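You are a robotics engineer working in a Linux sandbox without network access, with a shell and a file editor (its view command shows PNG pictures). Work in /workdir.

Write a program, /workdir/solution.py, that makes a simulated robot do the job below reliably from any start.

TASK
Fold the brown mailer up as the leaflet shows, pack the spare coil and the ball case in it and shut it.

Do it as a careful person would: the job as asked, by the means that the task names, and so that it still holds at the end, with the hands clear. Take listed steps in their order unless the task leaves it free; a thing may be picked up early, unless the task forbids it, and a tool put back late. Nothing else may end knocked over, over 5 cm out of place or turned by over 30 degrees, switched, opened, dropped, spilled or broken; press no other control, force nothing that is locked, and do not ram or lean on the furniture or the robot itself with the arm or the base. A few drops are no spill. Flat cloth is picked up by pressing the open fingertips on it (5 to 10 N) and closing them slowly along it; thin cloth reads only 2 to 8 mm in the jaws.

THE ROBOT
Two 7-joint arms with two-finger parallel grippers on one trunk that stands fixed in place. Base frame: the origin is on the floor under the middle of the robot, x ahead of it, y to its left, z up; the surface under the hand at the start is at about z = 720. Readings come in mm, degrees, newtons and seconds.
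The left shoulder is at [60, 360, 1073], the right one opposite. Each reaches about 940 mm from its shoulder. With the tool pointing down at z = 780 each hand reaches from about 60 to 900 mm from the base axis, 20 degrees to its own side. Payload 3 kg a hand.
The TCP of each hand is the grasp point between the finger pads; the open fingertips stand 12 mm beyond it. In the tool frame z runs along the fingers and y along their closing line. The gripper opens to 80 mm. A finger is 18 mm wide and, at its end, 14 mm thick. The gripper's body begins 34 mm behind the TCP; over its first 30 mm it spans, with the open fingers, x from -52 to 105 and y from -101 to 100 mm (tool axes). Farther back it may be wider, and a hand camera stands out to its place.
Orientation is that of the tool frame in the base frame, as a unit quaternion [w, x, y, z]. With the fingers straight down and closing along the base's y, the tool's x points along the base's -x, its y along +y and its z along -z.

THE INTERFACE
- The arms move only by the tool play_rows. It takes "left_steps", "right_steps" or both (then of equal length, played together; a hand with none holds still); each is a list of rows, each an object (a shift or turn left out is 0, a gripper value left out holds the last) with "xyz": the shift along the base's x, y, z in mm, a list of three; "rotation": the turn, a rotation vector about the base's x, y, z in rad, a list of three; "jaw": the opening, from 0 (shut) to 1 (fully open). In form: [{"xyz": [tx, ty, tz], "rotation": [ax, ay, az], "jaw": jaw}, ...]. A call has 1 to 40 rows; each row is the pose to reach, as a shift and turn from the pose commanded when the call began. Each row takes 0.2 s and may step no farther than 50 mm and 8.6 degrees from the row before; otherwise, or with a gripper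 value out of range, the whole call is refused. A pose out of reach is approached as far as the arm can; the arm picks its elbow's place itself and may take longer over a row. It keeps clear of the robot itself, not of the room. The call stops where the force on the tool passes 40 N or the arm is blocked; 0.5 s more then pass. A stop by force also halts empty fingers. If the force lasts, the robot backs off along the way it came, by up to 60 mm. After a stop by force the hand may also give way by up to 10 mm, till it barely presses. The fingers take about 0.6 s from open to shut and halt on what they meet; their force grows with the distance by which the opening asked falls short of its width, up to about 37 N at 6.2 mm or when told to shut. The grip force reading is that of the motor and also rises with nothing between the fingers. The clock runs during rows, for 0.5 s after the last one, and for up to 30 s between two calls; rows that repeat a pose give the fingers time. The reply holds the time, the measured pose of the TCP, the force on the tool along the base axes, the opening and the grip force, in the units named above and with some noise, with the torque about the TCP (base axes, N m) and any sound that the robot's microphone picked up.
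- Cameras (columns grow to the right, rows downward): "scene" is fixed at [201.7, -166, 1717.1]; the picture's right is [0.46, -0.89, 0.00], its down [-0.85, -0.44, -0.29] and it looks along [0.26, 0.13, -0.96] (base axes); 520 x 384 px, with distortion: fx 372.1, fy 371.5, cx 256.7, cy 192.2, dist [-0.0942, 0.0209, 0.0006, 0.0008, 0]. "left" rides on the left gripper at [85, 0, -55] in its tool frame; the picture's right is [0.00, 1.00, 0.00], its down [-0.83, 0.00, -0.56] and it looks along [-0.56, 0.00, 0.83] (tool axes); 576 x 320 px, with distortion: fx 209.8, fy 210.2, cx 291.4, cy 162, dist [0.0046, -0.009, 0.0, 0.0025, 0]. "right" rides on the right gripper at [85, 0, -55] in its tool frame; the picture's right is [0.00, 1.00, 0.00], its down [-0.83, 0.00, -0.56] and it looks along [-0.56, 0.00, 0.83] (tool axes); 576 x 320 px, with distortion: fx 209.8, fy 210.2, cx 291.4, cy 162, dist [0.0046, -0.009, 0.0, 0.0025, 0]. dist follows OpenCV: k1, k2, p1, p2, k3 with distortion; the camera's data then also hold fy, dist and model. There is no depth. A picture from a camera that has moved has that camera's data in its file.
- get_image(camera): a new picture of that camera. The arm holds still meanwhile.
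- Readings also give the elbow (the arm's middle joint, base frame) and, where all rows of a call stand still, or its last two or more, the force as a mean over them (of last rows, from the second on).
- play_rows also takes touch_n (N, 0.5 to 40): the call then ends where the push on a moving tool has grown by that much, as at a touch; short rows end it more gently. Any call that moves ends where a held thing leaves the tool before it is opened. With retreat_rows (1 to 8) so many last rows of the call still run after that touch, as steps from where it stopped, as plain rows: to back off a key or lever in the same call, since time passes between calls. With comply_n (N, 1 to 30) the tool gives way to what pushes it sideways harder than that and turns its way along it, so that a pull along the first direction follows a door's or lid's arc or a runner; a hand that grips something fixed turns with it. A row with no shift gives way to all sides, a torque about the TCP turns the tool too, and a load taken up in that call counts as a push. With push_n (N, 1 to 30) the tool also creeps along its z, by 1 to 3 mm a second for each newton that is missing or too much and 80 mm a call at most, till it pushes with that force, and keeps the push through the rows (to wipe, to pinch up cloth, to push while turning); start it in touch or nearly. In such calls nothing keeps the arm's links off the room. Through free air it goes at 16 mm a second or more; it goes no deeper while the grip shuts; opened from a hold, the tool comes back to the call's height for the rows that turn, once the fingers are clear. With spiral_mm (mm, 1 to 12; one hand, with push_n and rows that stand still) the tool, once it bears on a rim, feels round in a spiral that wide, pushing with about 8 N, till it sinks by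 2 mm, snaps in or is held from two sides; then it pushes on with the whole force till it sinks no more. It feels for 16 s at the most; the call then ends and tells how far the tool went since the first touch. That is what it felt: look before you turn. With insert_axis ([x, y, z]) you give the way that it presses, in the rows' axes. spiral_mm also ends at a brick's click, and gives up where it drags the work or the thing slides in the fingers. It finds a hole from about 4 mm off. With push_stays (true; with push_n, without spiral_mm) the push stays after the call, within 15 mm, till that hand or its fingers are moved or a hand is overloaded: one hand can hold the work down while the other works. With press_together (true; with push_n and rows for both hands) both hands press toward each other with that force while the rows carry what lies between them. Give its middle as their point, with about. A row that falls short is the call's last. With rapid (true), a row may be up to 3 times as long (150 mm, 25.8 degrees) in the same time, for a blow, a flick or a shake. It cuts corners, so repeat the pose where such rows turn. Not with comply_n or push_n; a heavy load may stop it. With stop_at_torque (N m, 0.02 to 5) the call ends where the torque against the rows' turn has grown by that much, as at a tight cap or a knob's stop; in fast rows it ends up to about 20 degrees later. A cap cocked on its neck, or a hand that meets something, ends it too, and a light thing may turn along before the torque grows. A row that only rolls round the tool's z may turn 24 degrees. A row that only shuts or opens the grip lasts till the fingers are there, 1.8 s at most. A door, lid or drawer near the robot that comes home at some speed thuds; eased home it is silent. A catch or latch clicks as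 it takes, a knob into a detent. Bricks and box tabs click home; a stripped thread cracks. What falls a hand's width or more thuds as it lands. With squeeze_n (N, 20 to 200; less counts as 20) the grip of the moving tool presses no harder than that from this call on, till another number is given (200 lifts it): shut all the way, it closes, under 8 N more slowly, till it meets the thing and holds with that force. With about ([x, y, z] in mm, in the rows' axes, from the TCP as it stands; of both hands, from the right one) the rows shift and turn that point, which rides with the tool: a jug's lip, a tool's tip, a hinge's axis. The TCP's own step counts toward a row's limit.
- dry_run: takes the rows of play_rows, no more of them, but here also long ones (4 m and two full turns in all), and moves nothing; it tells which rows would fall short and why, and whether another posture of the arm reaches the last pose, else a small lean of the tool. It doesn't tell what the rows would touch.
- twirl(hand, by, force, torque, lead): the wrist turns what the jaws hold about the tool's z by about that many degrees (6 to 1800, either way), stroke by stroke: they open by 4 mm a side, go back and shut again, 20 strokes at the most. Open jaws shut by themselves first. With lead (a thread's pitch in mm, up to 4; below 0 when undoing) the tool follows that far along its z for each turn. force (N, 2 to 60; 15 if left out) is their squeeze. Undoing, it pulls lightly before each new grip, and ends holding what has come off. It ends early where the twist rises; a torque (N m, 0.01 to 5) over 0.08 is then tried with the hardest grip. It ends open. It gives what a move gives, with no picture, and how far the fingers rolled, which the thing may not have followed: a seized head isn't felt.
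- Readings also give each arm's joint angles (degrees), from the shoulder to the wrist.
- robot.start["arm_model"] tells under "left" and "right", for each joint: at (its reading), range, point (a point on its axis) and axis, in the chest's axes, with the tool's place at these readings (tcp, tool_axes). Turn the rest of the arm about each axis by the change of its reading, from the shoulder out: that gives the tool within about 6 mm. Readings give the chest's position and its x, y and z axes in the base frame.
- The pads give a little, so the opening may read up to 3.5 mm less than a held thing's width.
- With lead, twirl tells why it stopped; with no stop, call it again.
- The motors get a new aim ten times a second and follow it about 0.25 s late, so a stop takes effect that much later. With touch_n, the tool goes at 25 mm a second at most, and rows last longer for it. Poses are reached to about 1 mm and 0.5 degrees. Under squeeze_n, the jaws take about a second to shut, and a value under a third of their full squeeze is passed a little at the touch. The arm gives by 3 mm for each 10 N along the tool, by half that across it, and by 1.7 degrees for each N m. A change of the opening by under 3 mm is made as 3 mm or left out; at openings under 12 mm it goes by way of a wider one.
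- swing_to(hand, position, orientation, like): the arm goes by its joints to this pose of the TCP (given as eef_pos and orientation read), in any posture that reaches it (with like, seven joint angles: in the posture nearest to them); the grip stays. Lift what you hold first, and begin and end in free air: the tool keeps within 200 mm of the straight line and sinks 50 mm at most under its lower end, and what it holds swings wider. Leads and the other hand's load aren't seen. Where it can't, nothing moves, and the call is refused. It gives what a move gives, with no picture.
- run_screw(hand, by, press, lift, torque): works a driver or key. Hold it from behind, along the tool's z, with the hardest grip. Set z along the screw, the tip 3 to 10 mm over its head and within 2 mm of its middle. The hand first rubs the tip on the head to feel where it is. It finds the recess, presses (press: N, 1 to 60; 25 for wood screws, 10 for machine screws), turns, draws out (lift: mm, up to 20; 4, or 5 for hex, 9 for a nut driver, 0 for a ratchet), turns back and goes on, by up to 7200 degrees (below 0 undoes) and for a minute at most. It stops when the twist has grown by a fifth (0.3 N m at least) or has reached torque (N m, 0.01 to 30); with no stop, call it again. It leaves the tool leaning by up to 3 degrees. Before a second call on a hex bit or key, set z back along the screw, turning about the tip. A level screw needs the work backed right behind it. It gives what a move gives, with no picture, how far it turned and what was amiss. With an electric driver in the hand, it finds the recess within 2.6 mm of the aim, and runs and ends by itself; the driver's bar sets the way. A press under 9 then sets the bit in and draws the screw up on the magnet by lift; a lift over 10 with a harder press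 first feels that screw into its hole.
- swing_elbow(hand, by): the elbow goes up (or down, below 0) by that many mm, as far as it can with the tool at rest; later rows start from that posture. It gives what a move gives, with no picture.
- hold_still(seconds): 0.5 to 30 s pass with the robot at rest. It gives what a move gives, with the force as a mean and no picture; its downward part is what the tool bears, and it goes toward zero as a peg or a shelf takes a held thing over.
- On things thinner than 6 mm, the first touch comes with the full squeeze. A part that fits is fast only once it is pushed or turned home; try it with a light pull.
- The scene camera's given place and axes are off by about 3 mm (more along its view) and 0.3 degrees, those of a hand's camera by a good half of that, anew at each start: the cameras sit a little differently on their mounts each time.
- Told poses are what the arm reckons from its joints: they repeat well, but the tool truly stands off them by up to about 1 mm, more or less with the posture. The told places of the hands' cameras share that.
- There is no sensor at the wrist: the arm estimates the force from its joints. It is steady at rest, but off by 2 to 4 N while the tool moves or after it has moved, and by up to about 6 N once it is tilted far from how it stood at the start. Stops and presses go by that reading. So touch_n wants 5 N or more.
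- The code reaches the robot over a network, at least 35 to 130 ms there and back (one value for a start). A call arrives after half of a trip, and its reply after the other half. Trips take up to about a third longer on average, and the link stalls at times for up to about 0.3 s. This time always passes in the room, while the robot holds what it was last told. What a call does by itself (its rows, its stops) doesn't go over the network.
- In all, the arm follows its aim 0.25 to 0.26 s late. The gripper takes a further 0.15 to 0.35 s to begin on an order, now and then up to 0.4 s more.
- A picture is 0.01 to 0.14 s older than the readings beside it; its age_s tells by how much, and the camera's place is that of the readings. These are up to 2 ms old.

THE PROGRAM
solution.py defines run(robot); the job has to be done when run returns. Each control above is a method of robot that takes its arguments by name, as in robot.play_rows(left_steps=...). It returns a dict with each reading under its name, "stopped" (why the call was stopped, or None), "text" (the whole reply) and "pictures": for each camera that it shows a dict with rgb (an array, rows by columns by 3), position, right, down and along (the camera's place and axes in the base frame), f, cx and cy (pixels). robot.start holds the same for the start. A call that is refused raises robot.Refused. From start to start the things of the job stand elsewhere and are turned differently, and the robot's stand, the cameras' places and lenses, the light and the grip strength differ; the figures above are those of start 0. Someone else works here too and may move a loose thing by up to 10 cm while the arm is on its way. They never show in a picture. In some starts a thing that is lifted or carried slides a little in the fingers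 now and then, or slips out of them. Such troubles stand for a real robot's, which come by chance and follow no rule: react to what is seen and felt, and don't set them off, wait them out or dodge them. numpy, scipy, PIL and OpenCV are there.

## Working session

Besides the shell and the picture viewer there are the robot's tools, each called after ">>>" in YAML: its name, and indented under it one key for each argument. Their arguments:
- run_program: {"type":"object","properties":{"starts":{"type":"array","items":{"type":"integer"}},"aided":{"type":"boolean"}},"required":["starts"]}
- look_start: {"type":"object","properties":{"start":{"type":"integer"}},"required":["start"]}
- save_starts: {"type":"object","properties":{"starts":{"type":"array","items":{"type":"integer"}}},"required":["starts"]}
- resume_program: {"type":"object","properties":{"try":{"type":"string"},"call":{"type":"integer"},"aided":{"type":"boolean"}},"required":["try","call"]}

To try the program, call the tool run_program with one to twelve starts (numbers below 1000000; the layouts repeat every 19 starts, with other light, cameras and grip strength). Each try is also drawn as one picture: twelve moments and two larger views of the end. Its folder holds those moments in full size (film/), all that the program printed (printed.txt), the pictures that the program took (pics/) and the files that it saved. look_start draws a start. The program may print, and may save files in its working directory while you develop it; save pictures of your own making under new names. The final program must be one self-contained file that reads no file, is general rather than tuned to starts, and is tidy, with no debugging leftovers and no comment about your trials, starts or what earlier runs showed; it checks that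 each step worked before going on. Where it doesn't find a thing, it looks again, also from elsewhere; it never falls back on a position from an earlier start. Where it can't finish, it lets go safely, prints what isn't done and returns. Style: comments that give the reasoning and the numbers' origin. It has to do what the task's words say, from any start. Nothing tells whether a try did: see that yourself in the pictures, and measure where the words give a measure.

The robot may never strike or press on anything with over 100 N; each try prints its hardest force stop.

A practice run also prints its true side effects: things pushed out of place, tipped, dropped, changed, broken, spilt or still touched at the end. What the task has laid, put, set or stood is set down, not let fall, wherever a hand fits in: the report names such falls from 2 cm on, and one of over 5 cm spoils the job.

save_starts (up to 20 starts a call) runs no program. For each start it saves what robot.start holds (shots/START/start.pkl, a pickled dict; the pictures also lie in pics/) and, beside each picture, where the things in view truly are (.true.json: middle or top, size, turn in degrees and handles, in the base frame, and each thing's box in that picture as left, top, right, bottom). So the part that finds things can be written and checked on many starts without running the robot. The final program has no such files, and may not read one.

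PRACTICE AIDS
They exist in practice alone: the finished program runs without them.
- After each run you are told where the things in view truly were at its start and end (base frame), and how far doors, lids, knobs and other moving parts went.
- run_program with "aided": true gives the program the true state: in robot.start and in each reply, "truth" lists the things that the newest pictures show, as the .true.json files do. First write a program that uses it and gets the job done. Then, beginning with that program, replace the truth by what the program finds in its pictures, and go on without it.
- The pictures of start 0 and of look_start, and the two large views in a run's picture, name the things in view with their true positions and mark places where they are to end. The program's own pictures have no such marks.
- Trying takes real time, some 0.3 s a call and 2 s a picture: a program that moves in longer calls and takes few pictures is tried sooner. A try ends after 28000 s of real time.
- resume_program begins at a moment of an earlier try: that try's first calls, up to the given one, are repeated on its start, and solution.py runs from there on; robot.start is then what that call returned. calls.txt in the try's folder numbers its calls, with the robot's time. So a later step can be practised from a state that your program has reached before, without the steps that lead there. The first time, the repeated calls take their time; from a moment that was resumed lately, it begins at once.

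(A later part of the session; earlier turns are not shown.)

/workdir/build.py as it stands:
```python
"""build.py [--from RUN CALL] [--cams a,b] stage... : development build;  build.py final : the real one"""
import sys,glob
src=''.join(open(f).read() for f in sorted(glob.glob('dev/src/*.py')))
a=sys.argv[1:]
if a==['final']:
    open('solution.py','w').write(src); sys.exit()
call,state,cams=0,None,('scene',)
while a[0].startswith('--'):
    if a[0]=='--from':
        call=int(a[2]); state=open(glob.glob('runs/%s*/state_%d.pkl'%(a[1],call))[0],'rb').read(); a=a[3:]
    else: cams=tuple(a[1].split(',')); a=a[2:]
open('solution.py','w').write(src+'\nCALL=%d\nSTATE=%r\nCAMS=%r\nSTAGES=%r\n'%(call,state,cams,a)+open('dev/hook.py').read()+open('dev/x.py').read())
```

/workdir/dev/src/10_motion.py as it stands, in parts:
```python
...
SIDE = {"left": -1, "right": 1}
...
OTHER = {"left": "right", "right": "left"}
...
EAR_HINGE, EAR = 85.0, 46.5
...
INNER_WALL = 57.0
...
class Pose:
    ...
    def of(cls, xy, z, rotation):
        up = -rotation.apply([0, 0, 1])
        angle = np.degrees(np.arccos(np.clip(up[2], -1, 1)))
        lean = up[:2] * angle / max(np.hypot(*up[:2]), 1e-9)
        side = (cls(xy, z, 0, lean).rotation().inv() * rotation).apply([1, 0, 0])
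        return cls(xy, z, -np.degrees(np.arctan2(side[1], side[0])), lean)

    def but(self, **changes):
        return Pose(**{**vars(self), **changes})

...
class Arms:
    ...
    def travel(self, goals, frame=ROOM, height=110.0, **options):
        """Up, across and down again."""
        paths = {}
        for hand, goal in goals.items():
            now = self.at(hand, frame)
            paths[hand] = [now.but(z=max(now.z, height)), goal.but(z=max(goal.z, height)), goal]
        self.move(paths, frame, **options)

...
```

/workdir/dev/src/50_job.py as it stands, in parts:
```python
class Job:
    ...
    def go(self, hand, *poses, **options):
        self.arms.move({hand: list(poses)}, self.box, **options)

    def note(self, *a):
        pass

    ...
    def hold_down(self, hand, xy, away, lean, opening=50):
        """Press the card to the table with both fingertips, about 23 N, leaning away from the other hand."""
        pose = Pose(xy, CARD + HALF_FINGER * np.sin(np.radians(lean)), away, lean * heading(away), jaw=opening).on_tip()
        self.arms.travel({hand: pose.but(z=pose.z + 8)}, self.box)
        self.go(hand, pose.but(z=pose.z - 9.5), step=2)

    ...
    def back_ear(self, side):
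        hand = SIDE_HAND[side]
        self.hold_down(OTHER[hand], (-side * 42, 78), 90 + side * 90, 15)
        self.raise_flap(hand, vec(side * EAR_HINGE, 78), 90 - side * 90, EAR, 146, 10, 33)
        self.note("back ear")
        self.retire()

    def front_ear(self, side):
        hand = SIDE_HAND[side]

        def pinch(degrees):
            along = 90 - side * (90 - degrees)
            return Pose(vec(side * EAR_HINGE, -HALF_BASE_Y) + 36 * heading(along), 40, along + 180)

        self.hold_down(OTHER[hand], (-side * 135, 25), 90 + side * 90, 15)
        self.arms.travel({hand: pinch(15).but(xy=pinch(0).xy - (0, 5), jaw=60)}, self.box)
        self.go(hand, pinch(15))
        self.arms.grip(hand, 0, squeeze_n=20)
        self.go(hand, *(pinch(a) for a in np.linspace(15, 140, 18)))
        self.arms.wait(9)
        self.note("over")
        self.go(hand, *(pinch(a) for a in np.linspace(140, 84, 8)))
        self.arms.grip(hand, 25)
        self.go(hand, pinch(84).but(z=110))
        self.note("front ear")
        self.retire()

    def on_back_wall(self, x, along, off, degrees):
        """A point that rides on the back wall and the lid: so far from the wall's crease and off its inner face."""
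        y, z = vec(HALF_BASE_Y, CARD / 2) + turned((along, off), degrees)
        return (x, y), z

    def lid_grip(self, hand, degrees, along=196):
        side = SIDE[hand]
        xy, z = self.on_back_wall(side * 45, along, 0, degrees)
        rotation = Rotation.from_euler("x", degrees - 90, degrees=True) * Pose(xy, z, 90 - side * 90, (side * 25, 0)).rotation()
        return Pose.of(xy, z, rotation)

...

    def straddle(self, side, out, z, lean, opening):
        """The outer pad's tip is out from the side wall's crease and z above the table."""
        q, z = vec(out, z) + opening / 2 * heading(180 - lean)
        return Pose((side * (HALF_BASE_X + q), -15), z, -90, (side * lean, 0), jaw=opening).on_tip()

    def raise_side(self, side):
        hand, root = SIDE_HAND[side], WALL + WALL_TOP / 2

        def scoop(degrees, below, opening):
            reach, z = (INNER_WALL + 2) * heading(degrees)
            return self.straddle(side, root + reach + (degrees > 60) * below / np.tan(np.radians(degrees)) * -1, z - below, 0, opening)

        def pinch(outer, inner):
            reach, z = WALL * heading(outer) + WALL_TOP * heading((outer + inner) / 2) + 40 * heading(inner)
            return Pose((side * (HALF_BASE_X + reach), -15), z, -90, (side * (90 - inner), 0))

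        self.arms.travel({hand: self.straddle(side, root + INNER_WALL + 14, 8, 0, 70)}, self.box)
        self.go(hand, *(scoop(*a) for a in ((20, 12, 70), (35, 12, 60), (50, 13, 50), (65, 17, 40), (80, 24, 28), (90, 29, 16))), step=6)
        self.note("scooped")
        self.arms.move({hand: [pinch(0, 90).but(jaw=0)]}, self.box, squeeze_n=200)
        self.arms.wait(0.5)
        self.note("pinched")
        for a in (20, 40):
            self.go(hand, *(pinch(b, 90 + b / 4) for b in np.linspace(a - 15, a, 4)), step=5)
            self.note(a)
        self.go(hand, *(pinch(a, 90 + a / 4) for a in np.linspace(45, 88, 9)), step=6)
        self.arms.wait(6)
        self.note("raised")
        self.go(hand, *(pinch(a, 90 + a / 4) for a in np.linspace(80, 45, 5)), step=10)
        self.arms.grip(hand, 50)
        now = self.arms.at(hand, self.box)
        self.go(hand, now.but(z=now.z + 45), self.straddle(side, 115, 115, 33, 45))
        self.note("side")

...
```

```bash
cd /workdir && cat dev/fake.py && cat dev/model.py && cat dev/x.py | head -50 && cat last.sh mont.py && ls runs | tail -5
```

```text
"""offline stand-in: kinematics only. usage: python3 dev/fake.py X Y YAW stage..."""
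import pickle,sys,glob,numpy as np
sys.path.insert(0,'dev'); from kin import Arm; import model
from scipy.spatial.transform import Rotation as Rot
st=pickle.load(open('shots/7/start.pkl','rb')); ARM={h:Arm(st,h) for h in('left','right')}
RAD={'fore':51,'hub':51,'plate':48,'l6':51,'l7':51,'palm':36,'cam':30,'fing':14}
def segs(h,q):
    t,R,P,A=ARM[h].fk(q); z=R[:,2]
    M=np.array([A[4],-A[5]]).T; s=np.linalg.lstsq(M,P[5]-P[4],rcond=None)[0]; W=P[4]+A[4]*s[0]
    top=t+z*((W-t)@z); f=A[4]*np.sign(A[4]@(W-P[3])); a=A[5]*(1 if h=='right' else -1)
    return {'fore':(W-384*f,W-200*f),'hub':(W,W+85*a),'plate':(W+75*a,W-200*f+20*a),'l6':(W,top),'l7':(top-z*30,t-z*125),'palm':(t-z*65-R[:,1]*70,t-z*65+R[:,1]*70),'cam':(t-z*65-R[:,0]*25,t-z*65+R[:,0]*82),'fing':(t,t-z*40)},P[3]
U=np.linspace(0,1,14)[:,None]
def cloud(h,q):
    S,E=segs(h,q); return np.vstack([a+(b-a)*U for a,b in S.values()]),np.repeat([RAD[k] for k in S],14),[k for k in S for _ in range(14)],E
class Fake:
    C=None
    class Refused(Exception): pass
    def __init__(s):
        s.q={h:np.array(st[h+'_joint angles']) for h in ARM}; s.cmd={h:ARM[h].fk(s.q[h])[:2] for h in ARM}; s.n=0; s.t=0; s.w={h:80 for h in ARM}; s.start=s.reply(); s.reset()
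    def reset(s): s.worst=(999,); s.lim=(999,); s.elb=0; s.far=0; s.err=0; s.low={}
    def reply(s):
        r={'stopped':None,'text':'','clock':s.t}
        for h in ARM:
            p,R=s.cmd[h]; r[h+'_eef_pos']=[p[0],p[1],max(p[2],732.3)]; r[h+'_orientation']=np.roll(Rot.from_matrix(R).as_quat(),1); r[h+'_gripper_width']=max(s.w[h],2.8); r[h+'_wrist_force']=[0,0,15]; r[h+'_joint angles']=s.q[h]
        return r
    def hold_still(s,seconds): s.t+=seconds; return s.reply()
    def play_rows(s,**k):
        s.n+=1; base=dict(s.cmd); hs=[h for h in ARM if h+'_steps' in k]; N=len(k[hs[0]+'_steps']); s.t+=N*.2+.6
        for i in range(N):
            for h in hs:
                r=k[h+'_steps'][i]; p=base[h][0]+r['xyz']; R=Rot.from_rotvec(r['rotation']).as_matrix()@base[h][1]
                s.cmd[h]=(p,R); s.q[h]=ARM[h].follow(s.q[h],p,R); s.w[h]=r.get('jaw',s.w[h]/80)*80
                s.err=max(s.err,np.linalg.norm(ARM[h].fk(s.q[h])[0]-p))
                m=np.minimum(s.q[h]-ARM[h].lim[:,0],ARM[h].lim[:,1]-s.q[h]); s.lim=min(s.lim,(round(m.min()),h[0],'q%d'%(m.argmin()+1),s.n))
                if s.C:
                    Y=Rot.from_euler('z',-s.job.box.yaw,degrees=True).as_matrix()
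                    for k_,v in model.gaps(Y@(p-[*s.job.box.xy,720]),Y@R,s.w[h],s.C).items():
                        k_=h[0]+':'+k_[0]+'/'+k_[1]; s.low[k_]=min(s.low.get(k_,(999,)),(round(v),s.n,i+1))
            (a,ra,na,_),(b,rb,nb,E)=cloud('left',s.q['left']),cloud('right',s.q['right'])
            D=np.linalg.norm(a[:,None]-b[None],axis=2)-ra[:,None]-rb[None]; u,v=np.unravel_index(D.argmin(),D.shape)
            s.worst=min(s.worst,(round(D.min()),na[u],nb[v],s.n,i+1)); s.elb=min(s.elb,round(E[1]))
            for c,r_,n_ in((a,ra,na),(b,rb,nb)):
                s.far=max(s.far,round((c[:,0]+r_)[c[:,2]-r_<990].max(initial=0)))
        return s.reply()
def load():
    G={}; exec(''.join(open(f).read() for f in sorted(glob.glob('dev/src/*.py'))).replace('if lag > 1.3:','if True:')+open('dev/x.py').read()+'\nlog=brief=true_frame=lambda *a:0',G); return G
def check(x,y,yaw,stages,G=None):
    G=G or load(); f=Fake(); job=G['Job'](f); f.job=job; G['DRY']=True; job.box=G['Frame']((x,y),yaw); job.retire(); out=[]
    for s in stages:
        if s[0]=='@':
            a={k:float(v) for k,v in (x.split('=') for x in s[1:].split() if '=' in x)}; skip=[x[1:] for x in s[1:].split() if x[0]=='-']
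            f.C={n:P for n,P in model.cloud(a).items() if P[:,2].max()>4 and n not in skip}; continue
        f.reset(); t=f.t; exec(s,G,{'job':job}); out.append('%-28s gap%s lim%s elbowY%d far%+d err%.0f t%.0f'%(s[:28],f.worst,f.lim,f.elb,f.far-x,f.err,f.t-t)+''.join('\n     %s %s'%(k,v) for k,v in sorted(f.low.items(),key=lambda t:t[1])[:7] if v[0]<5))
    return out
if __name__=='__main__':
    G=load()
    for x in sys.argv[1].split(','):
        print('base x',x); print('\n'.join(check(float(x),float(sys.argv[2]),float(sys.argv[3]),sys.argv[4:],G)))
import numpy as np
from scipy.spatial.transform import Rotation as Rot
def hinge(T,p,axis,deg):
    R=Rot.from_rotvec(np.array(axis,float)*deg,degrees=True).as_matrix(); M=np.eye(4); M[:3,:3]=R; p=np.array([*p,1.4]); M[:3,3]=p-R@p; return T@M
def panels(a):
    g=lambda k:a.get(k,0); I=np.eye(4); P={}
    def add(n,T,pts): P[n]=(T,np.array(pts,float))
    def rect(x0,x1,y0,y1): return [(x0,y0),(x1,y0),(x1,y1),(x0,y1)]
    add('base',I,rect(-88.3,88.3,-52.4,52.4))
    F=hinge(I,(0,-52.4),(-1,0,0),g('fw')); add('fw',F,rect(-85,85,-113.4,-52.4))
    B=hinge(I,(0,52.4),(1,0,0),g('bw')); add('bw',B,rect(-85,85,52.4,113.4))
    L=hinge(B,(0,113.4),(1,0,0),g('l')); add('l',L,rect(-77,77,113.4,215))
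    add('tf',hinge(L,(0,215),(1,0,0),g('tf')),[(-73,215),(73,215),(73,250),(55,269),(-55,269),(-73,250)])
    for s,c in ((-1,'l'),(1,'r')):
        ax=(0,-s,0)
        for t,T,n in ((-1,F,'fe'),(1,B,'be')):
            add(c+n,hinge(T,(s*85,0),ax,g(c+n)),[(s*x,t*y) for x,y in ((85,55),(131.5,55),(131.5,95),(113,110),(85,110))])
        add(c+'lw',hinge(L,(s*77,0),ax,g(c+'lw')),[(s*(77+x),113.4+y) for x,y in ((0,3),(15,6),(23,10),(38,25),(48,42),(53,60),(53,77),(0,97))])
        O=hinge(I,(s*88.3,0),ax,g(c+'ow')); add(c+'ow',O,rect(s*88.3,s*149.4,-52.4,52.4))
        W=hinge(O,(s*149.4,0),ax,g(c+'wt')); add(c+'wt',W,rect(s*149.4,s*156,-52.4,52.4))
        add(c+'iw',hinge(W,(s*156,0),ax,g(c+'iw')),rect(s*156,s*214,-48.5,48.5))
    return P
def cloud(a,step=4):
    import cv2
    out={}
    for n,(T,p) in panels(a).items():
        lo,hi=p.min(0),p.max(0); G=np.stack(np.meshgrid(np.arange(lo[0],hi[0],step),np.arange(lo[1],hi[1],step)),-1).reshape(-1,2)
        G=[q for q in G if cv2.pointPolygonTest(p.astype('f4'),tuple(map(float,q)),False)>=0]
        for u,v in zip(p,np.roll(p,1,0)): G+=list(np.linspace(u,v,int(np.linalg.norm(u-v)/2)+2))
        G=np.array(G); out[n]=(np.c_[G,np.full(len(G),1.4),np.ones(len(G))]@T.T)[:,:3]
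    return out
def boxes(w):
    h=w/2
    return {'palm':((-22,22),(-100,100),(-50,-34)),'body':((-31,31),(-101,101),(-100,-50)),'dark':((-54,-20),(-15,15),(-87,-42)),'cam':((20,109),(-22,22),(-86,-48)),
            'wrist':((-50,50),(-50,50),(-200,-100)),'f1':((-9,9),(h,h+14),(-5,12)),'f2':((-9,9),(-h-14,-h),(-5,12)),'u1':((-10,10),(h+4,h+26),(-34,-5)),'u2':((-10,10),(-h-26,-h-4),(-34,-5))}
def gaps(p,R,w,C):
    """p,R: tool in mailer frame (z from table)"""
    out={}
    for b,B in boxes(w).items():
        B=np.array(B,float); c,e=B.mean(1),(B[:,1]-B[:,0])/2
        corners=np.array(np.meshgrid(*B)).reshape(3,-1).T@R.T+p
        if b[0] not in 'f': out[b,'table']=corners[:,2].min()-2.8
        for n,P in C.items():
            d=np.abs((P-p)@R-c)-e; out[b,n]=(np.linalg.norm(np.maximum(d,0),axis=1)+np.minimum(d.max(1),0)).min()-1.4
    return out
def ang(job,name,cam='right'):
    p=job.arms.robot; p.get_image(camera=cam); m=p.T['brown mailer']
    return '%s=%s box%s'%(name,p.new.get(name,{}).get('now'),job.box.local(m['centre'][:2]).round())
def x1(job,pre,hold):
    true_frame(job,('left',))
    job.hold_down(*hold)
    hand,hinge,out,length='right',vec(26,-HALF_BASE_Y),-90,WALL
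    finger = job.flap_finger(hinge, out, 12.3)
    job.arms.travel({hand: finger(length + 8, 5).but(jaw=0)}, job.box,height=40)
    job.go(hand,finger(length+5,0.6),step=2)
    for r in (-2,-5,-7,-pre):
        job.go(hand,finger(length+r,0.6),step=1); brief(job,hand,r)
    brief(job,'left')
    for a in (2,4,7,12,18,24,30,36):
        job.go(hand,finger(*((length-pre)*heading(a)+(0,.6)))); brief(job,hand,'a%d %s'%(a,ang(job,'front wall')))
    job.go(hand,finger(*((length+5)*heading(36)))); log(ang(job,'front wall'))
    job.arms.wait(3); log(ang(job,'front wall'))
cd /workdir; d=$(ls -d runs/* | tail -1); echo $d; cat $d/log.txt 2>/dev/null || cat $(find $d -name log.txt)
import sys,glob
from PIL import Image, ImageDraw
def mont(fs,out,cols=3,scale=1,rot=True):
    w,h=int(576*scale),int(384*scale) if any('scene' in f for f in fs) else int(320*scale)
    W=Image.new('RGB',(w*cols,h*((len(fs)+cols-1)//cols)))
    for i,f in enumerate(fs):
        im=Image.open(f).convert('RGB')
        if rot and 'scene' not in f and 'film' not in f: im=im.rotate(180)
        if scale!=1: im=im.resize((int(im.width*scale),int(im.height*scale)),Image.BICUBIC)
        ImageDraw.Draw(im).text((3,3),f.split('/')[-1],fill=(255,255,0))
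        W.paste(im,(w*(i%cols),h*(i//cols)))
    W.save(out)
if __name__=='__main__':
    d=sorted(glob.glob('runs/*'))[-1] if sys.argv[1]=='last' else glob.glob('runs/%s*'%sys.argv[1])[0]
    fs=[f for f in sorted(glob.glob(d+'/pics/*.png')) if '/000_' not in f]
    a,b=(int(sys.argv[2]),int(sys.argv[3])) if len(sys.argv)>3 else (0,len(fs))
    cols=int(sys.argv[4]) if len(sys.argv)>4 else 3
    sc=float(sys.argv[5]) if len(sys.argv)>5 else 1
    print(d,len(fs)); mont(fs[a:b],sys.argv[6] if len(sys.argv)>6 else 'm1.png',cols,sc)
031_start7
032_start7
033_start7
034_start7
035_start7
```

View /workdir/start0/pics/000_scene.png

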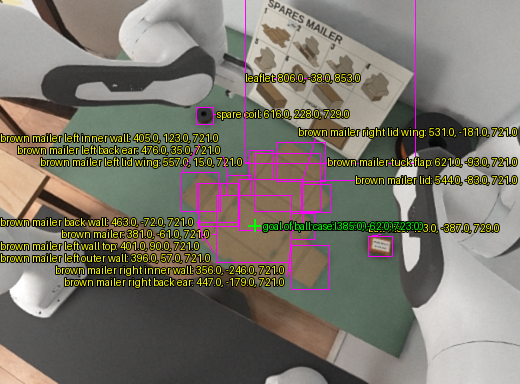

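```bash
cd /workdir && python3 - <<'E'
s=open('dev/src/50_job.py').read()
s=s.replace('self.hold_down(OTHER[hand], (-side * 42, 78), 90 + side * 90, 15)','self.hold_down(OTHER[hand], (-side * 42, 78), 90 + side * 90, 28 if side < 0 else 15)')
s=s.replace('(-side * 135, 25), 90 + side * 90, 15','(-side * 140, 25), 90 + side * 90, 15')
open('dev/src/50_job.py','w').write(s)
E
python3 dev/fake.py 521 25 -95 'job.loosen_side(-1)' 'job.loosen_side(1)' 'job.front_wall()' '@fw=78' 'job.back_ear(-1)' '@fw=78 lbe=86' 'job.back_ear(1)' '@fw=78 lbe=86 rbe=86' 'job.front_ear(-1)' '@fw=78 lbe=86 rbe=86 lfe=80' 'job.front_ear(1)'
python3 build.py --from 028 1 --cams scene 'true_frame(job,("left",))' 'job.loosen_side(-1)' 'true_frame(job,("left",))' 'job.loosen_side(1)' 'true_frame(job,("left",))' 'job.front_wall()' 'true_frame(job,("left",))' 'job.back_ear(-1)' 'true_frame(job,("left",))' 'job.back_ear(1)' 'true_frame(job,("left",))' 'job.front_ear(-1)' 'true_frame(job,("left",))' 'job.front_ear(1)' 'true_frame(job,("left",))'
```

```text
base x 521
job.loosen_side(-1)          gap(96, 'hub', 'hub', 9, 12) lim(27, 'r', 'q4', 2) elbowY-334 far+126 err0 t29
job.loosen_side(1)           gap(91, 'hub', 'hub', 20, 12) lim(27, 'r', 'q4', 15) elbowY-334 far+111 err0 t29
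job.front_wall()             gap(12, 'hub', 'l7', 31, 12) lim(25, 'r', 'q4', 37) elbowY-336 far+187 err0 t56
job.back_ear(-1)             gap(38, 'hub', 'hub', 45, 12) lim(27, 'r', 'q4', 38) elbowY-336 far+197 err0 t47
     r:cam/table (-3, 39, 9)
     l:cam/table (2, 49, 14)
job.back_ear(1)              gap(32, 'hub', 'hub', 59, 12) lim(27, 'r', 'q4', 54) elbowY-336 far+189 err0 t47
     l:cam/lbe (-5, 58, 9)
     l:body/lbe (-1, 53, 9)
     r:cam/table (2, 63, 14)
job.front_ear(-1)            gap(70, 'palm', 'hub', 74, 2) lim(6, 'l', 'q7', 68) elbowY-334 far+117 err0 t31
     l:u1/lfe (-7, 70, 1)
     l:f1/lfe (-2, 70, 1)
     r:palm/rfe (0, 67, 9)
job.front_ear(1)             gap(92, 'cam', 'palm', 81, 12) lim(7, 'r', 'q7', 78) elbowY-334 far+145 err0 t31
     r:u2/rfe (-7, 80, 1)
     r:f2/rfe (-1, 80, 1)
```

>>> resume_program:
  try: "028_start7"
  call: 1
  aided: true

```text
start 7: the program ran to its end; ended at 288 s after 128 calls; force stops 0; side effects: none; picture: runs/036_start7/film.png
truly, at the start (base frame, mm): brown mailer middle [521.0, 25.0, 721.0], turned -95.0 degrees; spare coil middle [614.0, 223.0, 729.0], turned -171.0 degrees; brown mailer inside top [525.0, 25.0, 723.0], turned -95.0 degrees; ball case middle [662.0, -241.0, 729.0], turned -132.0 degrees; brown mailer left wall top middle [535.0, 177.0, 721.0], turned to 0.0 degrees (shut 90.0, open 0.0); brown mailer left inner wall middle [538.0, 210.0, 721.0], turned to 0.0 degrees (shut 90.0, open 0.0); brown mailer left outer wall middle [532.0, 144.0, 721.0], turned to -0.0 degrees (shut 90.0, open 0.0); brown mailer left back ear middle [612.0, 125.0, 721.0], turned to 0.0 degrees (shut 90.0, open 0.0); brown mailer left front ear middle [450.0, 140.0, 721.0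], turned to -0.0 degrees (shut 90.0, open 0.0); brown mailer left lid wing middle [694.0, 109.0, 721.0], turned to 0.0 degrees (shut 90.0, open 0.0); brown mailer right inner wall middle [504.0, -160.0, 721.0], turned to 0.0 degrees (shut 90.0, open 0.0); brown mailer right wall top middle [507.0, -127.0, 721.0], turned to 0.0 degrees (shut 90.0, open 0.0); brown mailer back wall middle [604.0, 18.0, 721.0], turned to -0.0 degrees (shut 90.0, open 0.0); brown mailer right outer wall middle [510.0, -93.0, 721.0], turned to -0.0 degrees (shut 90.0, open 0.0); brown mailer front wall middle [439.0, 33.0, 721.0], turned to 0.0 degrees (shut 90.0, open 0.0); brown mailer right back ear middle [592.0, -90.0, 721.0], turned to 0.0 degrees (shut 90.0, open 0.0)
truly, at the end (base frame, mm): brown mailer middle [529.0, 25.0, 722.0], turned -95.0 degrees; spare coil middle [614.0, 222.0, 729.0], turned -170.0 degrees; brown mailer inside top [532.0, 24.0, 723.0], turned -95.0 degrees; ball case middle [662.0, -241.0, 729.0], turned -132.0 degrees; brown mailer right inner wall middle [513.0, -157.0, 738.0], turned to 28.5 degrees (shut 90.0, open 0.0); brown mailer left inner wall middle [544.0, 206.0, 736.0], turned to 28.4 degrees (shut 90.0, open 0.0); brown mailer right wall top middle [516.0, -128.0, 722.0], turned to 1.2 degrees (shut 90.0, open 0.0); brown mailer left wall top middle [541.0, 177.0, 722.0], turned to 1.2 degrees (shut 90.0, open 0.0); brown mailer right front ear middle [486.0, -61.0, 754.0], turned to 80.2 degrees (shut 90.0, open 0.0); brown mailer left front ear middle [501.0, 116.0, 754.0], turned to 80.4 degrees (shut 90.0, open 0.0); brown mailer right outer wall middle [519.0, -94.0, 722.0], turned to 0.7 degrees (shut 90.0, open 0.0); brown mailer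 left outer wall middle [538.0, 143.0, 722.0], turned to -0.1 degrees (shut 90.0, open 0.0); brown mailer left back ear middle [617.0, 106.0, 744.0], turned to 82.3 degrees (shut 90.0, open 0.0); brown mailer right back ear middle [603.0, -69.0, 744.0], turned to 84.7 degrees (shut 90.0, open 0.0); brown mailer front wall middle [471.0, 30.0, 751.0], turned to 80.5 degrees (shut 90.0, open 0.0); brown mailer left lid wing middle [701.0, 110.0, 722.0], turned to 0.5 degrees (shut 90.0, open 0.0)
truly, parts that move: brown mailer left wall top turns from 90 (shut) to 0 (open) degrees: 0 at the start, -0.2 to 4.2 on the way, 1.2 at the end; brown mailer left inner wall turns from 90 (shut) to 0 (open) degrees: 0 at the start, 0 to 54.3 on the way, 28.4 at the end; brown mailer left outer wall turns from 90 (shut) to 0 (open) degrees: -0 at the start, -2.9 to 0.7 on the way, -0.1 at the end; brown mailer left back ear turns from 90 (shut) to 0 (open) degrees: 0 at the start, 0 to 138.9 on the way, 82.3 at the end; brown mailer left front ear turns from 90 (shut) to 0 (open) degrees: -0 at the start, -1.8 to 135.8 on the way, 80.4 at the end; brown mailer left lid wing turns from 90 (shut) to 0 (open) degrees: 0 at the start, 0 to 0.5 on the way, 0.5 at the end; brown mailer right inner wall turns from 90 (shut) to 0 (open) degrees: 0 at the start, 0 to 56.8 on the way, 28.5 at the end; brown mailer right wall top turns from 90 (shut) to 0 (open) degrees: 0 at the start, -0.3 to 4.2 on the way, 1.2 at the end
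```

```bash
cd /workdir && ./last.sh
```

```text
runs/036_start7
== call 2 after true_frame(job,("left",))
10 t=17 loaded -0.6: box(0 1 0)  || l(-223 0 14) e(-7 0 1) F(-14 -1 0) w0 | r(37 1 16) e(3 1 9) F(12 -7 25) w50 | 
13 t=26 lift: box(0 1 0) liw=54 lwt=4 || l(-196 0 64) e(-3 0 4) F(-5 -4 8) w0 | r(37 1 16) e(2 1 10) F(12 -6 25) w50 | 
16 t=30 set: box(0 1 0) liw=29 || l(-223 -1 45) e(0 -1 0) F(2 -1 0) w0 | r(37 2 17) e(-1 2 10) F(5 -5 23) w50 | 
== call 17 after job.loosen_side(-1)
== call 18 after true_frame(job,("left",))
26 t=48 loaded -0.2: box(0 0 0) liw=29 || l(-37 1 17) e(-3 1 10) F(-7 -7 24) w50 | r(223 0 13) e(7 0 0) F(16 0 4) w0 | 
29 t=56 lift: box(0 0 0) liw=29 riw=57 rwt=2 || l(-37 1 17) e(-3 1 10) F(-7 -5 24) w50 | r(196 0 64) e(2 0 4) F(10 -4 10) w0 | 
32 t=60 set: box(0 0 0) liw=29 riw=29 || l(-37 1 17) e(0 1 10) F(-1 -5 23) w50 | r(223 0 44) e(0 0 0) F(0 -1 0) w0 | 
== call 33 after job.loosen_side(1)
== call 34 after true_frame(job,("left",))
43 t=82 loaded -1.8: box(2 4 0)  || l(9 30 18) e(1 6 10) F(0 8 16) w50 | r(26 -118 13) e(0 -5 0) F(1 -14 3) w0 | 
46 t=91 lift: box(1 4 0) fw=42 || l(9 31 18) e(1 6 10) F(-1 8 17) w50 | r(26 -102 55) e(0 -4 2) F(2 -13 8) w0 | 
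49 t=95 set: box(1 4 0) fw=20 || l(9 31 18) e(1 3 10) F(-3 0 21) w50 | r(26 -123 38) e(0 0 0) F(0 0 0) w0 | 
53 t=115 over: box(2 4 0) fw=135 lfe=-2 rfe=-2 riw=29 || l(9 31 18) e(1 3 10) F(-3 1 20) w50 | r(26 -31 42) e(0 1 3) F(0 -2 5) w0 | 
55 t=118 front wall: box(2 4 0) fw=80 || l(9 31 18) e(1 3 10) F(-2 1 21) w50 | r(27 -99 61) e(1 0 0) F(0 1 0) w0 | 
== call 56 after job.front_wall()
== call 57 after true_frame(job,("left",))
65 t=138 loaded 0.4: box(0 0 0) liw=29 || l(-141 78 14) e(-7 0 0) F(-14 0 0) w0 | r(47 79 18) e(3 1 9) F(9 -5 25) w50 | 
68 t=146 lift: box(0 0 0) lbe=44 liw=28 || l(-127 78 48) e(-5 0 5) F(-11 -1 10) w0 | r(48 79 18) e(3 1 9) F(9 -4 24) w50 | 
71 t=149 set: box(0 0 0) lbe=21 liw=28 || l(-144 77 34) e(0 -1 1) F(2 2 -1) w0 | r(48 79 18) e(0 1 10) F(3 -2 23) w50 | 
75 t=166 over: box(0 0 0) lbe=139 liw=28 || l(-77 78 27) e(-1 0 3) F(-4 -2 6) w0 | r(48 80 18) e(0 2 10) F(2 -2 23) w50 | 
77 t=168 back ear: box(0 0 0) lbe=82 liw=28 || l(-127 77 45) e(0 -1 1) F(-1 -1 -1) w0 | r(48 80 18) e(0 2 10) F(2 -2 23) w50 | 
== call 78 after job.back_ear(-1)
== call 79 after true_frame(job,("left",))
87 t=186 loaded 1.9: box(1 1 0) lbe=82 riw=29 || l(-45 79 17) e(-3 1 10) F(-8 -6 23) w50 | r(142 79 13) e(6 1 0) F(13 -3 3) w0 | 
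90 t=195 lift: box(0 2 0) lbe=82 rbe=43 riw=29 || l(-45 80 17) e(-3 2 10) F(-8 -5 23) w50 | r(130 79 46) e(6 1 4) F(14 -2 11) w0 | 
93 t=198 set: box(0 2 0) lbe=82 rbe=21 riw=29 || l(-45 80 17) e(0 2 10) F(-4 -4 23) w50 | r(145 78 33) e(0 0 0) F(0 1 1) w0 | 
97 t=214 over: box(1 2 0) lbe=82 rbe=143 riw=29 || l(-45 80 17) e(0 2 10) F(-3 -3 23) w50 | r(78 78 24) e(0 0 0) F(-1 0 4) w0 | 
99 t=216 back ear: box(1 2 0) lbe=82 rbe=85 riw=29 || l(-45 80 17) e(0 2 10) F(-4 -4 23) w50 | r(130 78 44) e(0 0 0) F(0 0 1) w0 | 
== call 100 after job.back_ear(1)
== call 101 after true_frame(job,("left",))
109 t=246 over: box(0 1 0) fw=85 lbe=82 lfe=136 liw=28 rbe=85 riw=28 rwt=3 || l(-57 -29 41) e(0 0 1) F(-1 2 3) w4 | r(143 26 16) e(0 1 9) F(0 -5 26) w50 | 
113 t=251 front ear: box(0 1 0) fw=80 lbe=82 lfe=80 liw=28 rbe=85 riw=28 rwt=2 || l(-89 -18 110) e(0 -1 0) F(1 -1 0) w25 | r(143 26 16) e(0 1 9) F(-1 -4 24) w50 | 
== call 114 after job.front_ear(-1)
== call 115 after true_frame(job,("left",))
123 t=280 over: box(0 1 0) fw=86 lbe=82 lfe=80 liw=28 lwt=3 rbe=85 rfe=136 riw=28 || l(-143 26 17) e(0 1 10) F(0 -5 22) w50 | r(59 -28 40) e(1 1 0) F(4 1 4) w4 | 
127 t=285 front ear: box(0 1 0) fw=80 lbe=82 lfe=80 liw=28 lwt=2 rbe=85 rfe=80 riw=28 || l(-143 26 17) e(0 1 9) F(0 -5 22) w50 | r(89 -17 110) e(0 0 0) F(-2 -1 0) w25 | 
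== call 128 after job.front_ear(1)
== call 129 after true_frame(job,("left",))
```

```bash
cd /workdir && python3 build.py --from 036 129 --cams scene,left,right 'job.back_wall()'
```

```text
(no output)
```

>>> resume_program:
  try: "036_start7"
  call: 129
  aided: true

```text
start 7: the program ran to its end; ended at 292 s after 5 calls; force stops 0; side effects: none; picture: runs/037_start7/film.png
truly, at the start (base frame, mm): brown mailer middle [521.0, 25.0, 721.0], turned -95.0 degrees; spare coil middle [614.0, 223.0, 729.0], turned -171.0 degrees; brown mailer inside top [525.0, 25.0, 723.0], turned -95.0 degrees; ball case middle [662.0, -241.0, 729.0], turned -132.0 degrees; brown mailer left wall top middle [535.0, 177.0, 721.0], turned to 0.0 degrees (shut 90.0, open 0.0); brown mailer left inner wall middle [538.0, 210.0, 721.0], turned to 0.0 degrees (shut 90.0, open 0.0); brown mailer left outer wall middle [532.0, 144.0, 721.0], turned to -0.0 degrees (shut 90.0, open 0.0); brown mailer left back ear middle [612.0, 125.0, 721.0], turned to 0.0 degrees (shut 90.0, open 0.0); brown mailer left front ear middle [450.0, 140.0, 721.0], turned to -0.0 degrees (shut 90.0, open 0.0); brown mailer left lid wing middle [694.0, 109.0, 721.0], turned to 0.0 degrees (shut 90.0, open 0.0); brown mailer right inner wall middle [504.0, -160.0, 721.0], turned to 0.0 degrees (shut 90.0, open 0.0); brown mailer right wall top middle [507.0, -127.0, 721.0], turned to 0.0 degrees (shut 90.0, open 0.0); brown mailer back wall middle [604.0, 18.0, 721.0], turned to -0.0 degrees (shut 90.0, open 0.0); brown mailer right outer wall middle [510.0, -93.0, 721.0], turned to -0.0 degrees (shut 90.0, open 0.0); brown mailer front wall middle [439.0, 33.0, 721.0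], turned to 0.0 degrees (shut 90.0, open 0.0); brown mailer right back ear middle [592.0, -90.0, 721.0], turned to 0.0 degrees (shut 90.0, open 0.0)
truly, at the end (base frame, mm): brown mailer middle [529.0, 25.0, 722.0], turned -95.0 degrees; spare coil middle [614.0, 222.0, 729.0], turned -170.0 degrees; brown mailer inside top [532.0, 24.0, 723.0], turned -95.0 degrees; ball case middle [662.0, -241.0, 729.0], turned -132.0 degrees; brown mailer left back ear middle [617.0, 106.0, 744.0], turned to 82.3 degrees (shut 90.0, open 0.0); brown mailer left lid wing middle [701.0, 110.0, 722.0], turned to 0.5 degrees (shut 90.0, open 0.0); brown mailer back wall middle [611.0, 18.0, 722.0], turned to 0.0 degrees (shut 90.0, open 0.0); brown mailer left outer wall middle [538.0, 143.0, 722.0], turned to -0.1 degrees (shut 90.0, open 0.0); brown mailer left wall top middle [541.0, 177.0, 722.0], turned to 1.2 degrees (shut 90.0, open 0.0); brown mailer left front ear middle [501.0, 116.0, 754.0], turned to 80.4 degrees (shut 90.0, open 0.0); brown mailer left inner wall middle [544.0, 206.0, 736.0], turned to 28.4 degrees (shut 90.0, open 0.0); brown mailer lid middle [692.0, 11.0, 722.0], turned to 0.0 degrees (shut 90.0, open 0.0); brown mailer front wall middle [471.0, 30.0, 751.0], turned to 80.5 degrees (shut 90.0, open 0.0); brown mailer right back ear middle [603.0, -69.0, 744.0], turned to 84.7 degrees (shut 90.0, open 0.0); brown mailer right inner wall middle [513.0, -157.0, 738.0], turned to 28.5 degrees (shut 90.0, open 0.0); brown mailer tuck flap middle [770.0, 5.0, 722.0], turned to -0.0 degrees (shut 90.0, open 0.0)
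truly, parts that move: brown mailer left wall top turns from 90 (shut) to 0 (open) degrees: 0 at the start, -0.2 to 4.2 on the way, 1.2 at the end; brown mailer left inner wall turns from 90 (shut) to 0 (open) degrees: 0 at the start, 0 to 54.3 on the way, 28.4 at the end; brown mailer left outer wall turns from 90 (shut) to 0 (open) degrees: -0 at the start, -2.9 to 0.7 on the way, -0.1 at the end; brown mailer left back ear turns from 90 (shut) to 0 (open) degrees: 0 at the start, 0 to 138.9 on the way, 82.3 at the end; brown mailer left front ear turns from 90 (shut) to 0 (open) degrees: -0 at the start, -1.8 to 135.8 on the way, 80.4 at the end; brown mailer left lid wing turns from 90 (shut) to 0 (open) degrees: 0 at the start, 0 to 0.5 on the way, 0.5 at the end; brown mailer right inner wall turns from 90 (shut) to 0 (open) degrees: 0 at the start, 0 to 56.8 on the way, 28.5 at the end; brown mailer right wall top turns from 90 (shut) to 0 (open) degrees: 0 at the start, -0.3 to 4.2 on the way, 1.2 at the end
```

```bash
cd /workdir && ./last.sh; python3 mont.py last 0 24 3 0.8
```

```text
runs/037_start7
   ! 131 ['left hand out of reach, approached as far as the arm can: row 2 (row 2: the arm is stretched; short by 14.0 mm and 0.0 degrees)']
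TROUBLE a hand could not reach its place
134 t=292 trouble: box(0 0 0) fw=80 lbe=82 lfe=80 liw=28 rbe=85 riw=28 || l(-87 82 58) e(0 0 0) F(0 -2 -1) w40 | r(240 -16 190) e(0 0 0) F(1 -2 2) w25 | 
runs/037_start7 4
```

View /workdir/m1.png

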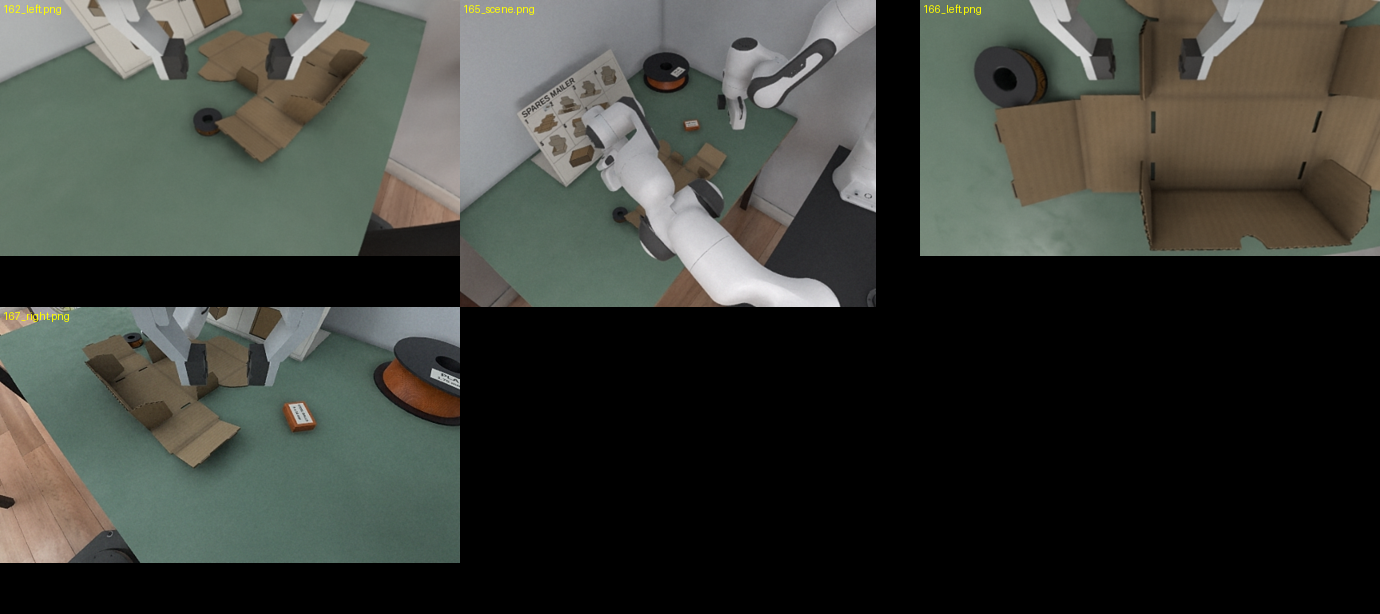

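```bash
cd /workdir && python3 - <<'E'
s=open('dev/src/50_job.py').read()
a=s.index('    def lid_grip'); b=s.index('    def straddle')
s=s[:a]+'''    def lid_grip(self, hand, degrees, along=194):
        side = SIDE[hand]
        xy, z = self.on_back_wall(side * 48, along, 0, degrees)
        rotation = Rotation.from_euler("x", degrees - 90, degrees=True) * Pose(xy, z, 90 - side * 90, (side * 38, 0)).rotation()
        return Pose.of(xy, z, rotation)

    def back_wall(self):
        def crank(degrees, off=30):
            return Pose(*self.on_back_wall(-EAR_HINGE - 2, 36, off, degrees), 90, (0, 33 - degrees))

        self.arms.travel({"left": crank(0, 70).but(jaw=40)}, self.box)
        self.go("left", crank(0), step=15)
        self.arms.grip("left", 0, squeeze_n=200)
        self.note("ear pinched")
        for a in (15, 30, 45):
            self.go("left", *map(crank, np.linspace(a - 12, a, 5)))
            self.note(a)
        self.go("left", *map(crank, np.linspace(48, 60, 5)))
        self.note("cranked")
        grip = self.lid_grip("right", 60)
        back = -50 * grip.rotation().apply([0, 0, 1])
        self.arms.travel({"right": grip.but(xy=grip.xy + back[:2], z=grip.z + back[2], jaw=80)}, self.box, height=200)
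        self.go("right", grip, step=15)
        self.arms.grip("right", 0, squeeze_n=200)
        self.note("lid pinched")
        self.arms.grip("left", 30)
        self.go("left", crank(60).but(xy=(-95, 15), z=95), Pose((-200, -15), 130, -135))
        self.go("right", *(self.lid_grip("right", a, 191) for a in np.linspace(60, 91, 10)))
        self.note("upright")

'''+s[b:]
open('dev/src/50_job.py','w').write(s)
E
python3 dev/fake.py 480,530 25 -95 '@fw=80 lfe=80 rfe=80 liw=28 riw=28' 'job.back_wall()' '@fw=80 lfe=80 rfe=80 lbe=82 rbe=82 bw=90 riw=28' 'job.raise_side(-1)' 'job.roll_side(-1)'
```

```text
base x 480
job.back_wall()              gap(107, 'cam', 'fing', 10, 4) lim(15, 'l', 'q6', 8) elbowY-344 far+280 err0 t26
     l:dark/lfe (3, 8, 5)
job.raise_side(-1)           gap(12, 'l7', 'palm', 20, 18) lim(26, 'l', 'q4', 15) elbowY-292 far+146 err0 t27
     l:palm/lfe (-7, 16, 1)
job.roll_side(-1)            gap(14, 'hub', 'palm', 30, 1) lim(28, 'l', 'q4', 34) elbowY-292 far+146 err0 t16
     l:f1/lfe (-8, 32, 1)
     l:u1/lfe (-5, 32, 1)
     l:f2/lfe (4, 32, 1)
base x 530
job.back_wall()              gap(107, 'cam', 'fing', 10, 4) lim(20, 'l', 'q6', 8) elbowY-335 far+280 err0 t26
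     l:dark/lfe (3, 8, 5)
job.raise_side(-1)           gap(12, 'l7', 'palm', 20, 18) lim(35, 'l', 'q4', 15) elbowY-305 far+146 err0 t27
     l:palm/lfe (-7, 16, 1)
job.roll_side(-1)            gap(30, 'hub', 'palm', 29, 2) lim(36, 'l', 'q4', 34) elbowY-305 far+146 err0 t16
     l:f1/lfe (-8, 32, 1)
     l:u1/lfe (-5, 32, 1)
     l:f2/lfe (4, 32, 1)
```

```bash
cd /workdir && python3 - <<'E'
s=open('dev/src/50_job.py').read()
s=s.replace("z - below, 0, opening)","z - below, (90 - degrees) / 6, opening)").replace("root + INNER_WALL + 14, 8, 0, 70)","root + INNER_WALL + 14, 8, 12, 70)")
open('dev/src/50_job.py','w').write(s)
E
python3 dev/fake.py 530 25 -95 '@fw=80 lfe=80 rfe=80 liw=28 riw=28' 'job.back_wall()' '@fw=80 lfe=80 rfe=80 lbe=82 rbe=82 bw=90 riw=28' 'job.raise_side(-1)'
python3 build.py --from 036 129 --cams scene,left,right 'job.back_wall()'
```

```text
base x 530
job.back_wall()              gap(107, 'cam', 'fing', 10, 4) lim(20, 'l', 'q6', 8) elbowY-335 far+280 err0 t26
     l:dark/lfe (3, 8, 5)
job.raise_side(-1)           gap(12, 'l7', 'palm', 20, 18) lim(35, 'l', 'q4', 15) elbowY-305 far+146 err0 t27
```

>>> resume_program:
  try: "036_start7"
  call: 129
  aided: true

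```text
start 7: the program ran to its end; ended at 319 s after 34 calls; force stops 0; side effects: spares flap is still touched; picture: runs/038_start7/film.png
truly, at the start (base frame, mm): brown mailer middle [521.0, 25.0, 721.0], turned -95.0 degrees; spare coil middle [614.0, 223.0, 729.0], turned -171.0 degrees; brown mailer inside top [525.0, 25.0, 723.0], turned -95.0 degrees; ball case middle [662.0, -241.0, 729.0], turned -132.0 degrees; brown mailer left wall top middle [535.0, 177.0, 721.0], turned to 0.0 degrees (shut 90.0, open 0.0); brown mailer left inner wall middle [538.0, 210.0, 721.0], turned to 0.0 degrees (shut 90.0, open 0.0); brown mailer left outer wall middle [532.0, 144.0, 721.0], turned to -0.0 degrees (shut 90.0, open 0.0); brown mailer left back ear middle [612.0, 125.0, 721.0], turned to 0.0 degrees (shut 90.0, open 0.0); brown mailer left front ear middle [450.0, 140.0, 721.0], turned to -0.0 degrees (shut 90.0, open 0.0); brown mailer left lid wing middle [694.0, 109.0, 721.0], turned to 0.0 degrees (shut 90.0, open 0.0); brown mailer right inner wall middle [504.0, -160.0, 721.0], turned to 0.0 degrees (shut 90.0, open 0.0); brown mailer right wall top middle [507.0, -127.0, 721.0], turned to 0.0 degrees (shut 90.0, open 0.0); brown mailer back wall middle [604.0, 18.0, 721.0], turned to -0.0 degrees (shut 90.0, open 0.0); brown mailer right outer wall middle [510.0, -93.0, 721.0], turned to -0.0 degrees (shut 90.0, open 0.0); brown mailer front wall middle [439.0, 33.0, 721.0], turned to 0.0 degrees (shut 90.0, open 0.0); brown mailer right back ear middle [592.0, -90.0, 721.0], turned to 0.0 degrees (shut 90.0, open 0.0)
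truly, at the end (base frame, mm): brown mailer middle [471.0, 34.0, 724.0], turned -95.0 degrees; spare coil middle [614.0, 222.0, 729.0], turned -170.0 degrees; brown mailer inside top [475.0, 33.0, 726.0], turned -95.0 degrees; brown mailer tuck flap middle [579.0, 24.0, 906.0], turned to 15.0 degrees (shut 90.0, open 0.0); brown mailer right lid wing middle [557.0, -73.0, 830.0], turned to 0.6 degrees (shut 90.0, open 0.0); brown mailer lid middle [566.0, 26.0, 830.0], turned to 13.9 degrees (shut 90.0, open 0.0); brown mailer left lid wing middle [574.0, 124.0, 830.0], turned to 0.5 degrees (shut 90.0, open 0.0); brown mailer left inner wall middle [486.0, 215.0, 739.0], turned to 28.2 degrees (shut 90.0, open 0.0); brown mailer left back ear middle [525.0, 117.0, 764.0], turned to 82.4 degrees (shut 90.0, open 0.0); brown mailer left wall top middle [484.0, 186.0, 725.0], turned to 0.9 degrees (shut 90.0, open 0.0); brown mailer left outer wall middle [481.0, 152.0, 724.0], turned to 0.2 degrees (shut 90.0, open 0.0); brown mailer left front ear middle [442.0, 125.0, 755.0], turned to 80.2 degrees (shut 90.0, open 0.0); brown mailer right back ear middle [510.0, -57.0, 764.0], turned to 84.6 degrees (shut 90.0, open 0.0); brown mailer back wall middle [538.0, 28.0, 754.0], turned to 58.1 degrees (shut 90.0, open 0.0); brown mailer right front ear middle [426.0, -52.0, 755.0], turned to 80.0 degrees (shut 90.0, open 0.0); brown mailer right outer wall middle [461.0, -85.0, 725.0], turned to 0.5 degrees (shut 90.0, open 0.0)
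truly, parts that move: brown mailer left wall top turns from 90 (shut) to 0 (open) degrees: 0 at the start, 0 to 1.2 on the way, 0.9 at the end; brown mailer left inner wall turns from 90 (shut) to 0 (open) degrees: 0 at the start, 0 to 28.4 on the way, 28.2 at the end; brown mailer left outer wall turns from 90 (shut) to 0 (open) degrees: -0 at the start, -0.1 to 0.2 on the way, 0.2 at the end; brown mailer left back ear turns from 90 (shut) to 0 (open) degrees: 0 at the start, 0 to 90.2 on the way, 82.4 at the end; brown mailer left front ear turns from 90 (shut) to 0 (open) degrees: -0 at the start, -0 to 80.4 on the way, 80.2 at the end; brown mailer left lid wing turns from 90 (shut) to 0 (open) degrees: 0 at the start, 0 to 0.5 on the way, 0.5 at the end; brown mailer right inner wall turns from 90 (shut) to 0 (open) degrees: 0 at the start, 0 to 28.5 on the way, 28.5 at the end; brown mailer right wall top turns from 90 (shut) to 0 (open) degrees: 0 at the start, 0 to 1.2 on the way, 1.2 at the end
```

```bash
cd /workdir && ./last.sh; python3 mont.py last 1 25 3 0.7
```

```text
runs/038_start7
135 t=295 ear pinched: box(-2 0 0) fw=80 lbe=90 lfe=80 liw=28 rbe=85 riw=28 || l(-87 89 31) e(0 0 0) F(1 0 -1) w3 | r(240 -16 190) e(0 0 0) F(0 -2 2) w25 | 
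139 t=297 15: box(-2 -2 0) z1 tilt1 bw=14 fw=80 lbe=90 lfe=80 liw=28 rbe=85 riw=28 || l(-87 79 41) e(0 0 1) F(0 2 -1) w3 | r(240 -16 190) e(0 0 0) F(0 -2 2) w25 | 
143 t=299 30: box(-3 -3 1) z1 tilt1 bw=26 fw=80 lbe=90 lfe=80 liw=28 rbe=85 riw=28 || l(-88 68 46) e(-1 -1 1) F(0 2 3) w3 | r(240 -16 190) e(0 0 0) F(-1 -2 2) w25 | 
147 t=301 45: box(-2 -4 0) bw=41 fw=80 lbe=90 lfe=80 liw=28 rbe=85 riw=28 || l(-87 56 49) e(0 0 1) F(1 2 3) w3 | r(240 -16 190) e(0 0 0) F(-1 -1 1) w25 | 
151 t=303 cranked: box(-3 -4 1) bw=56 fw=80 lbe=90 lfe=80 liw=28 rbe=85 riw=28 || l(-87 44 49) e(0 -1 1) F(1 2 4) w3 | r(240 -16 190) e(0 0 0) F(-1 -1 1) w25 | 
157 t=309 lid pinched: box(-3 -5 0) bw=56 fw=80 lbe=90 lfe=80 liw=28 l=5 rbe=85 || l(-87 44 49) e(0 -1 1) F(0 -1 5) w3 | r(49 150 169) e(1 0 0) F(0 1 1) w3 | 
163 t=318 upright: box(-4 -59 0) z3 tilt3 bw=58 lbe=82 lfe=80 liw=28 l=14 rbe=85 rfe=80 tf=15 || l(-199 -15 130) e(1 0 0) F(2 -2 0) w30 | r(49 50 192) e(1 1 0) F(-2 0 2) w3 | 
== call 163 after job.back_wall()
runs/038_start7 22
```

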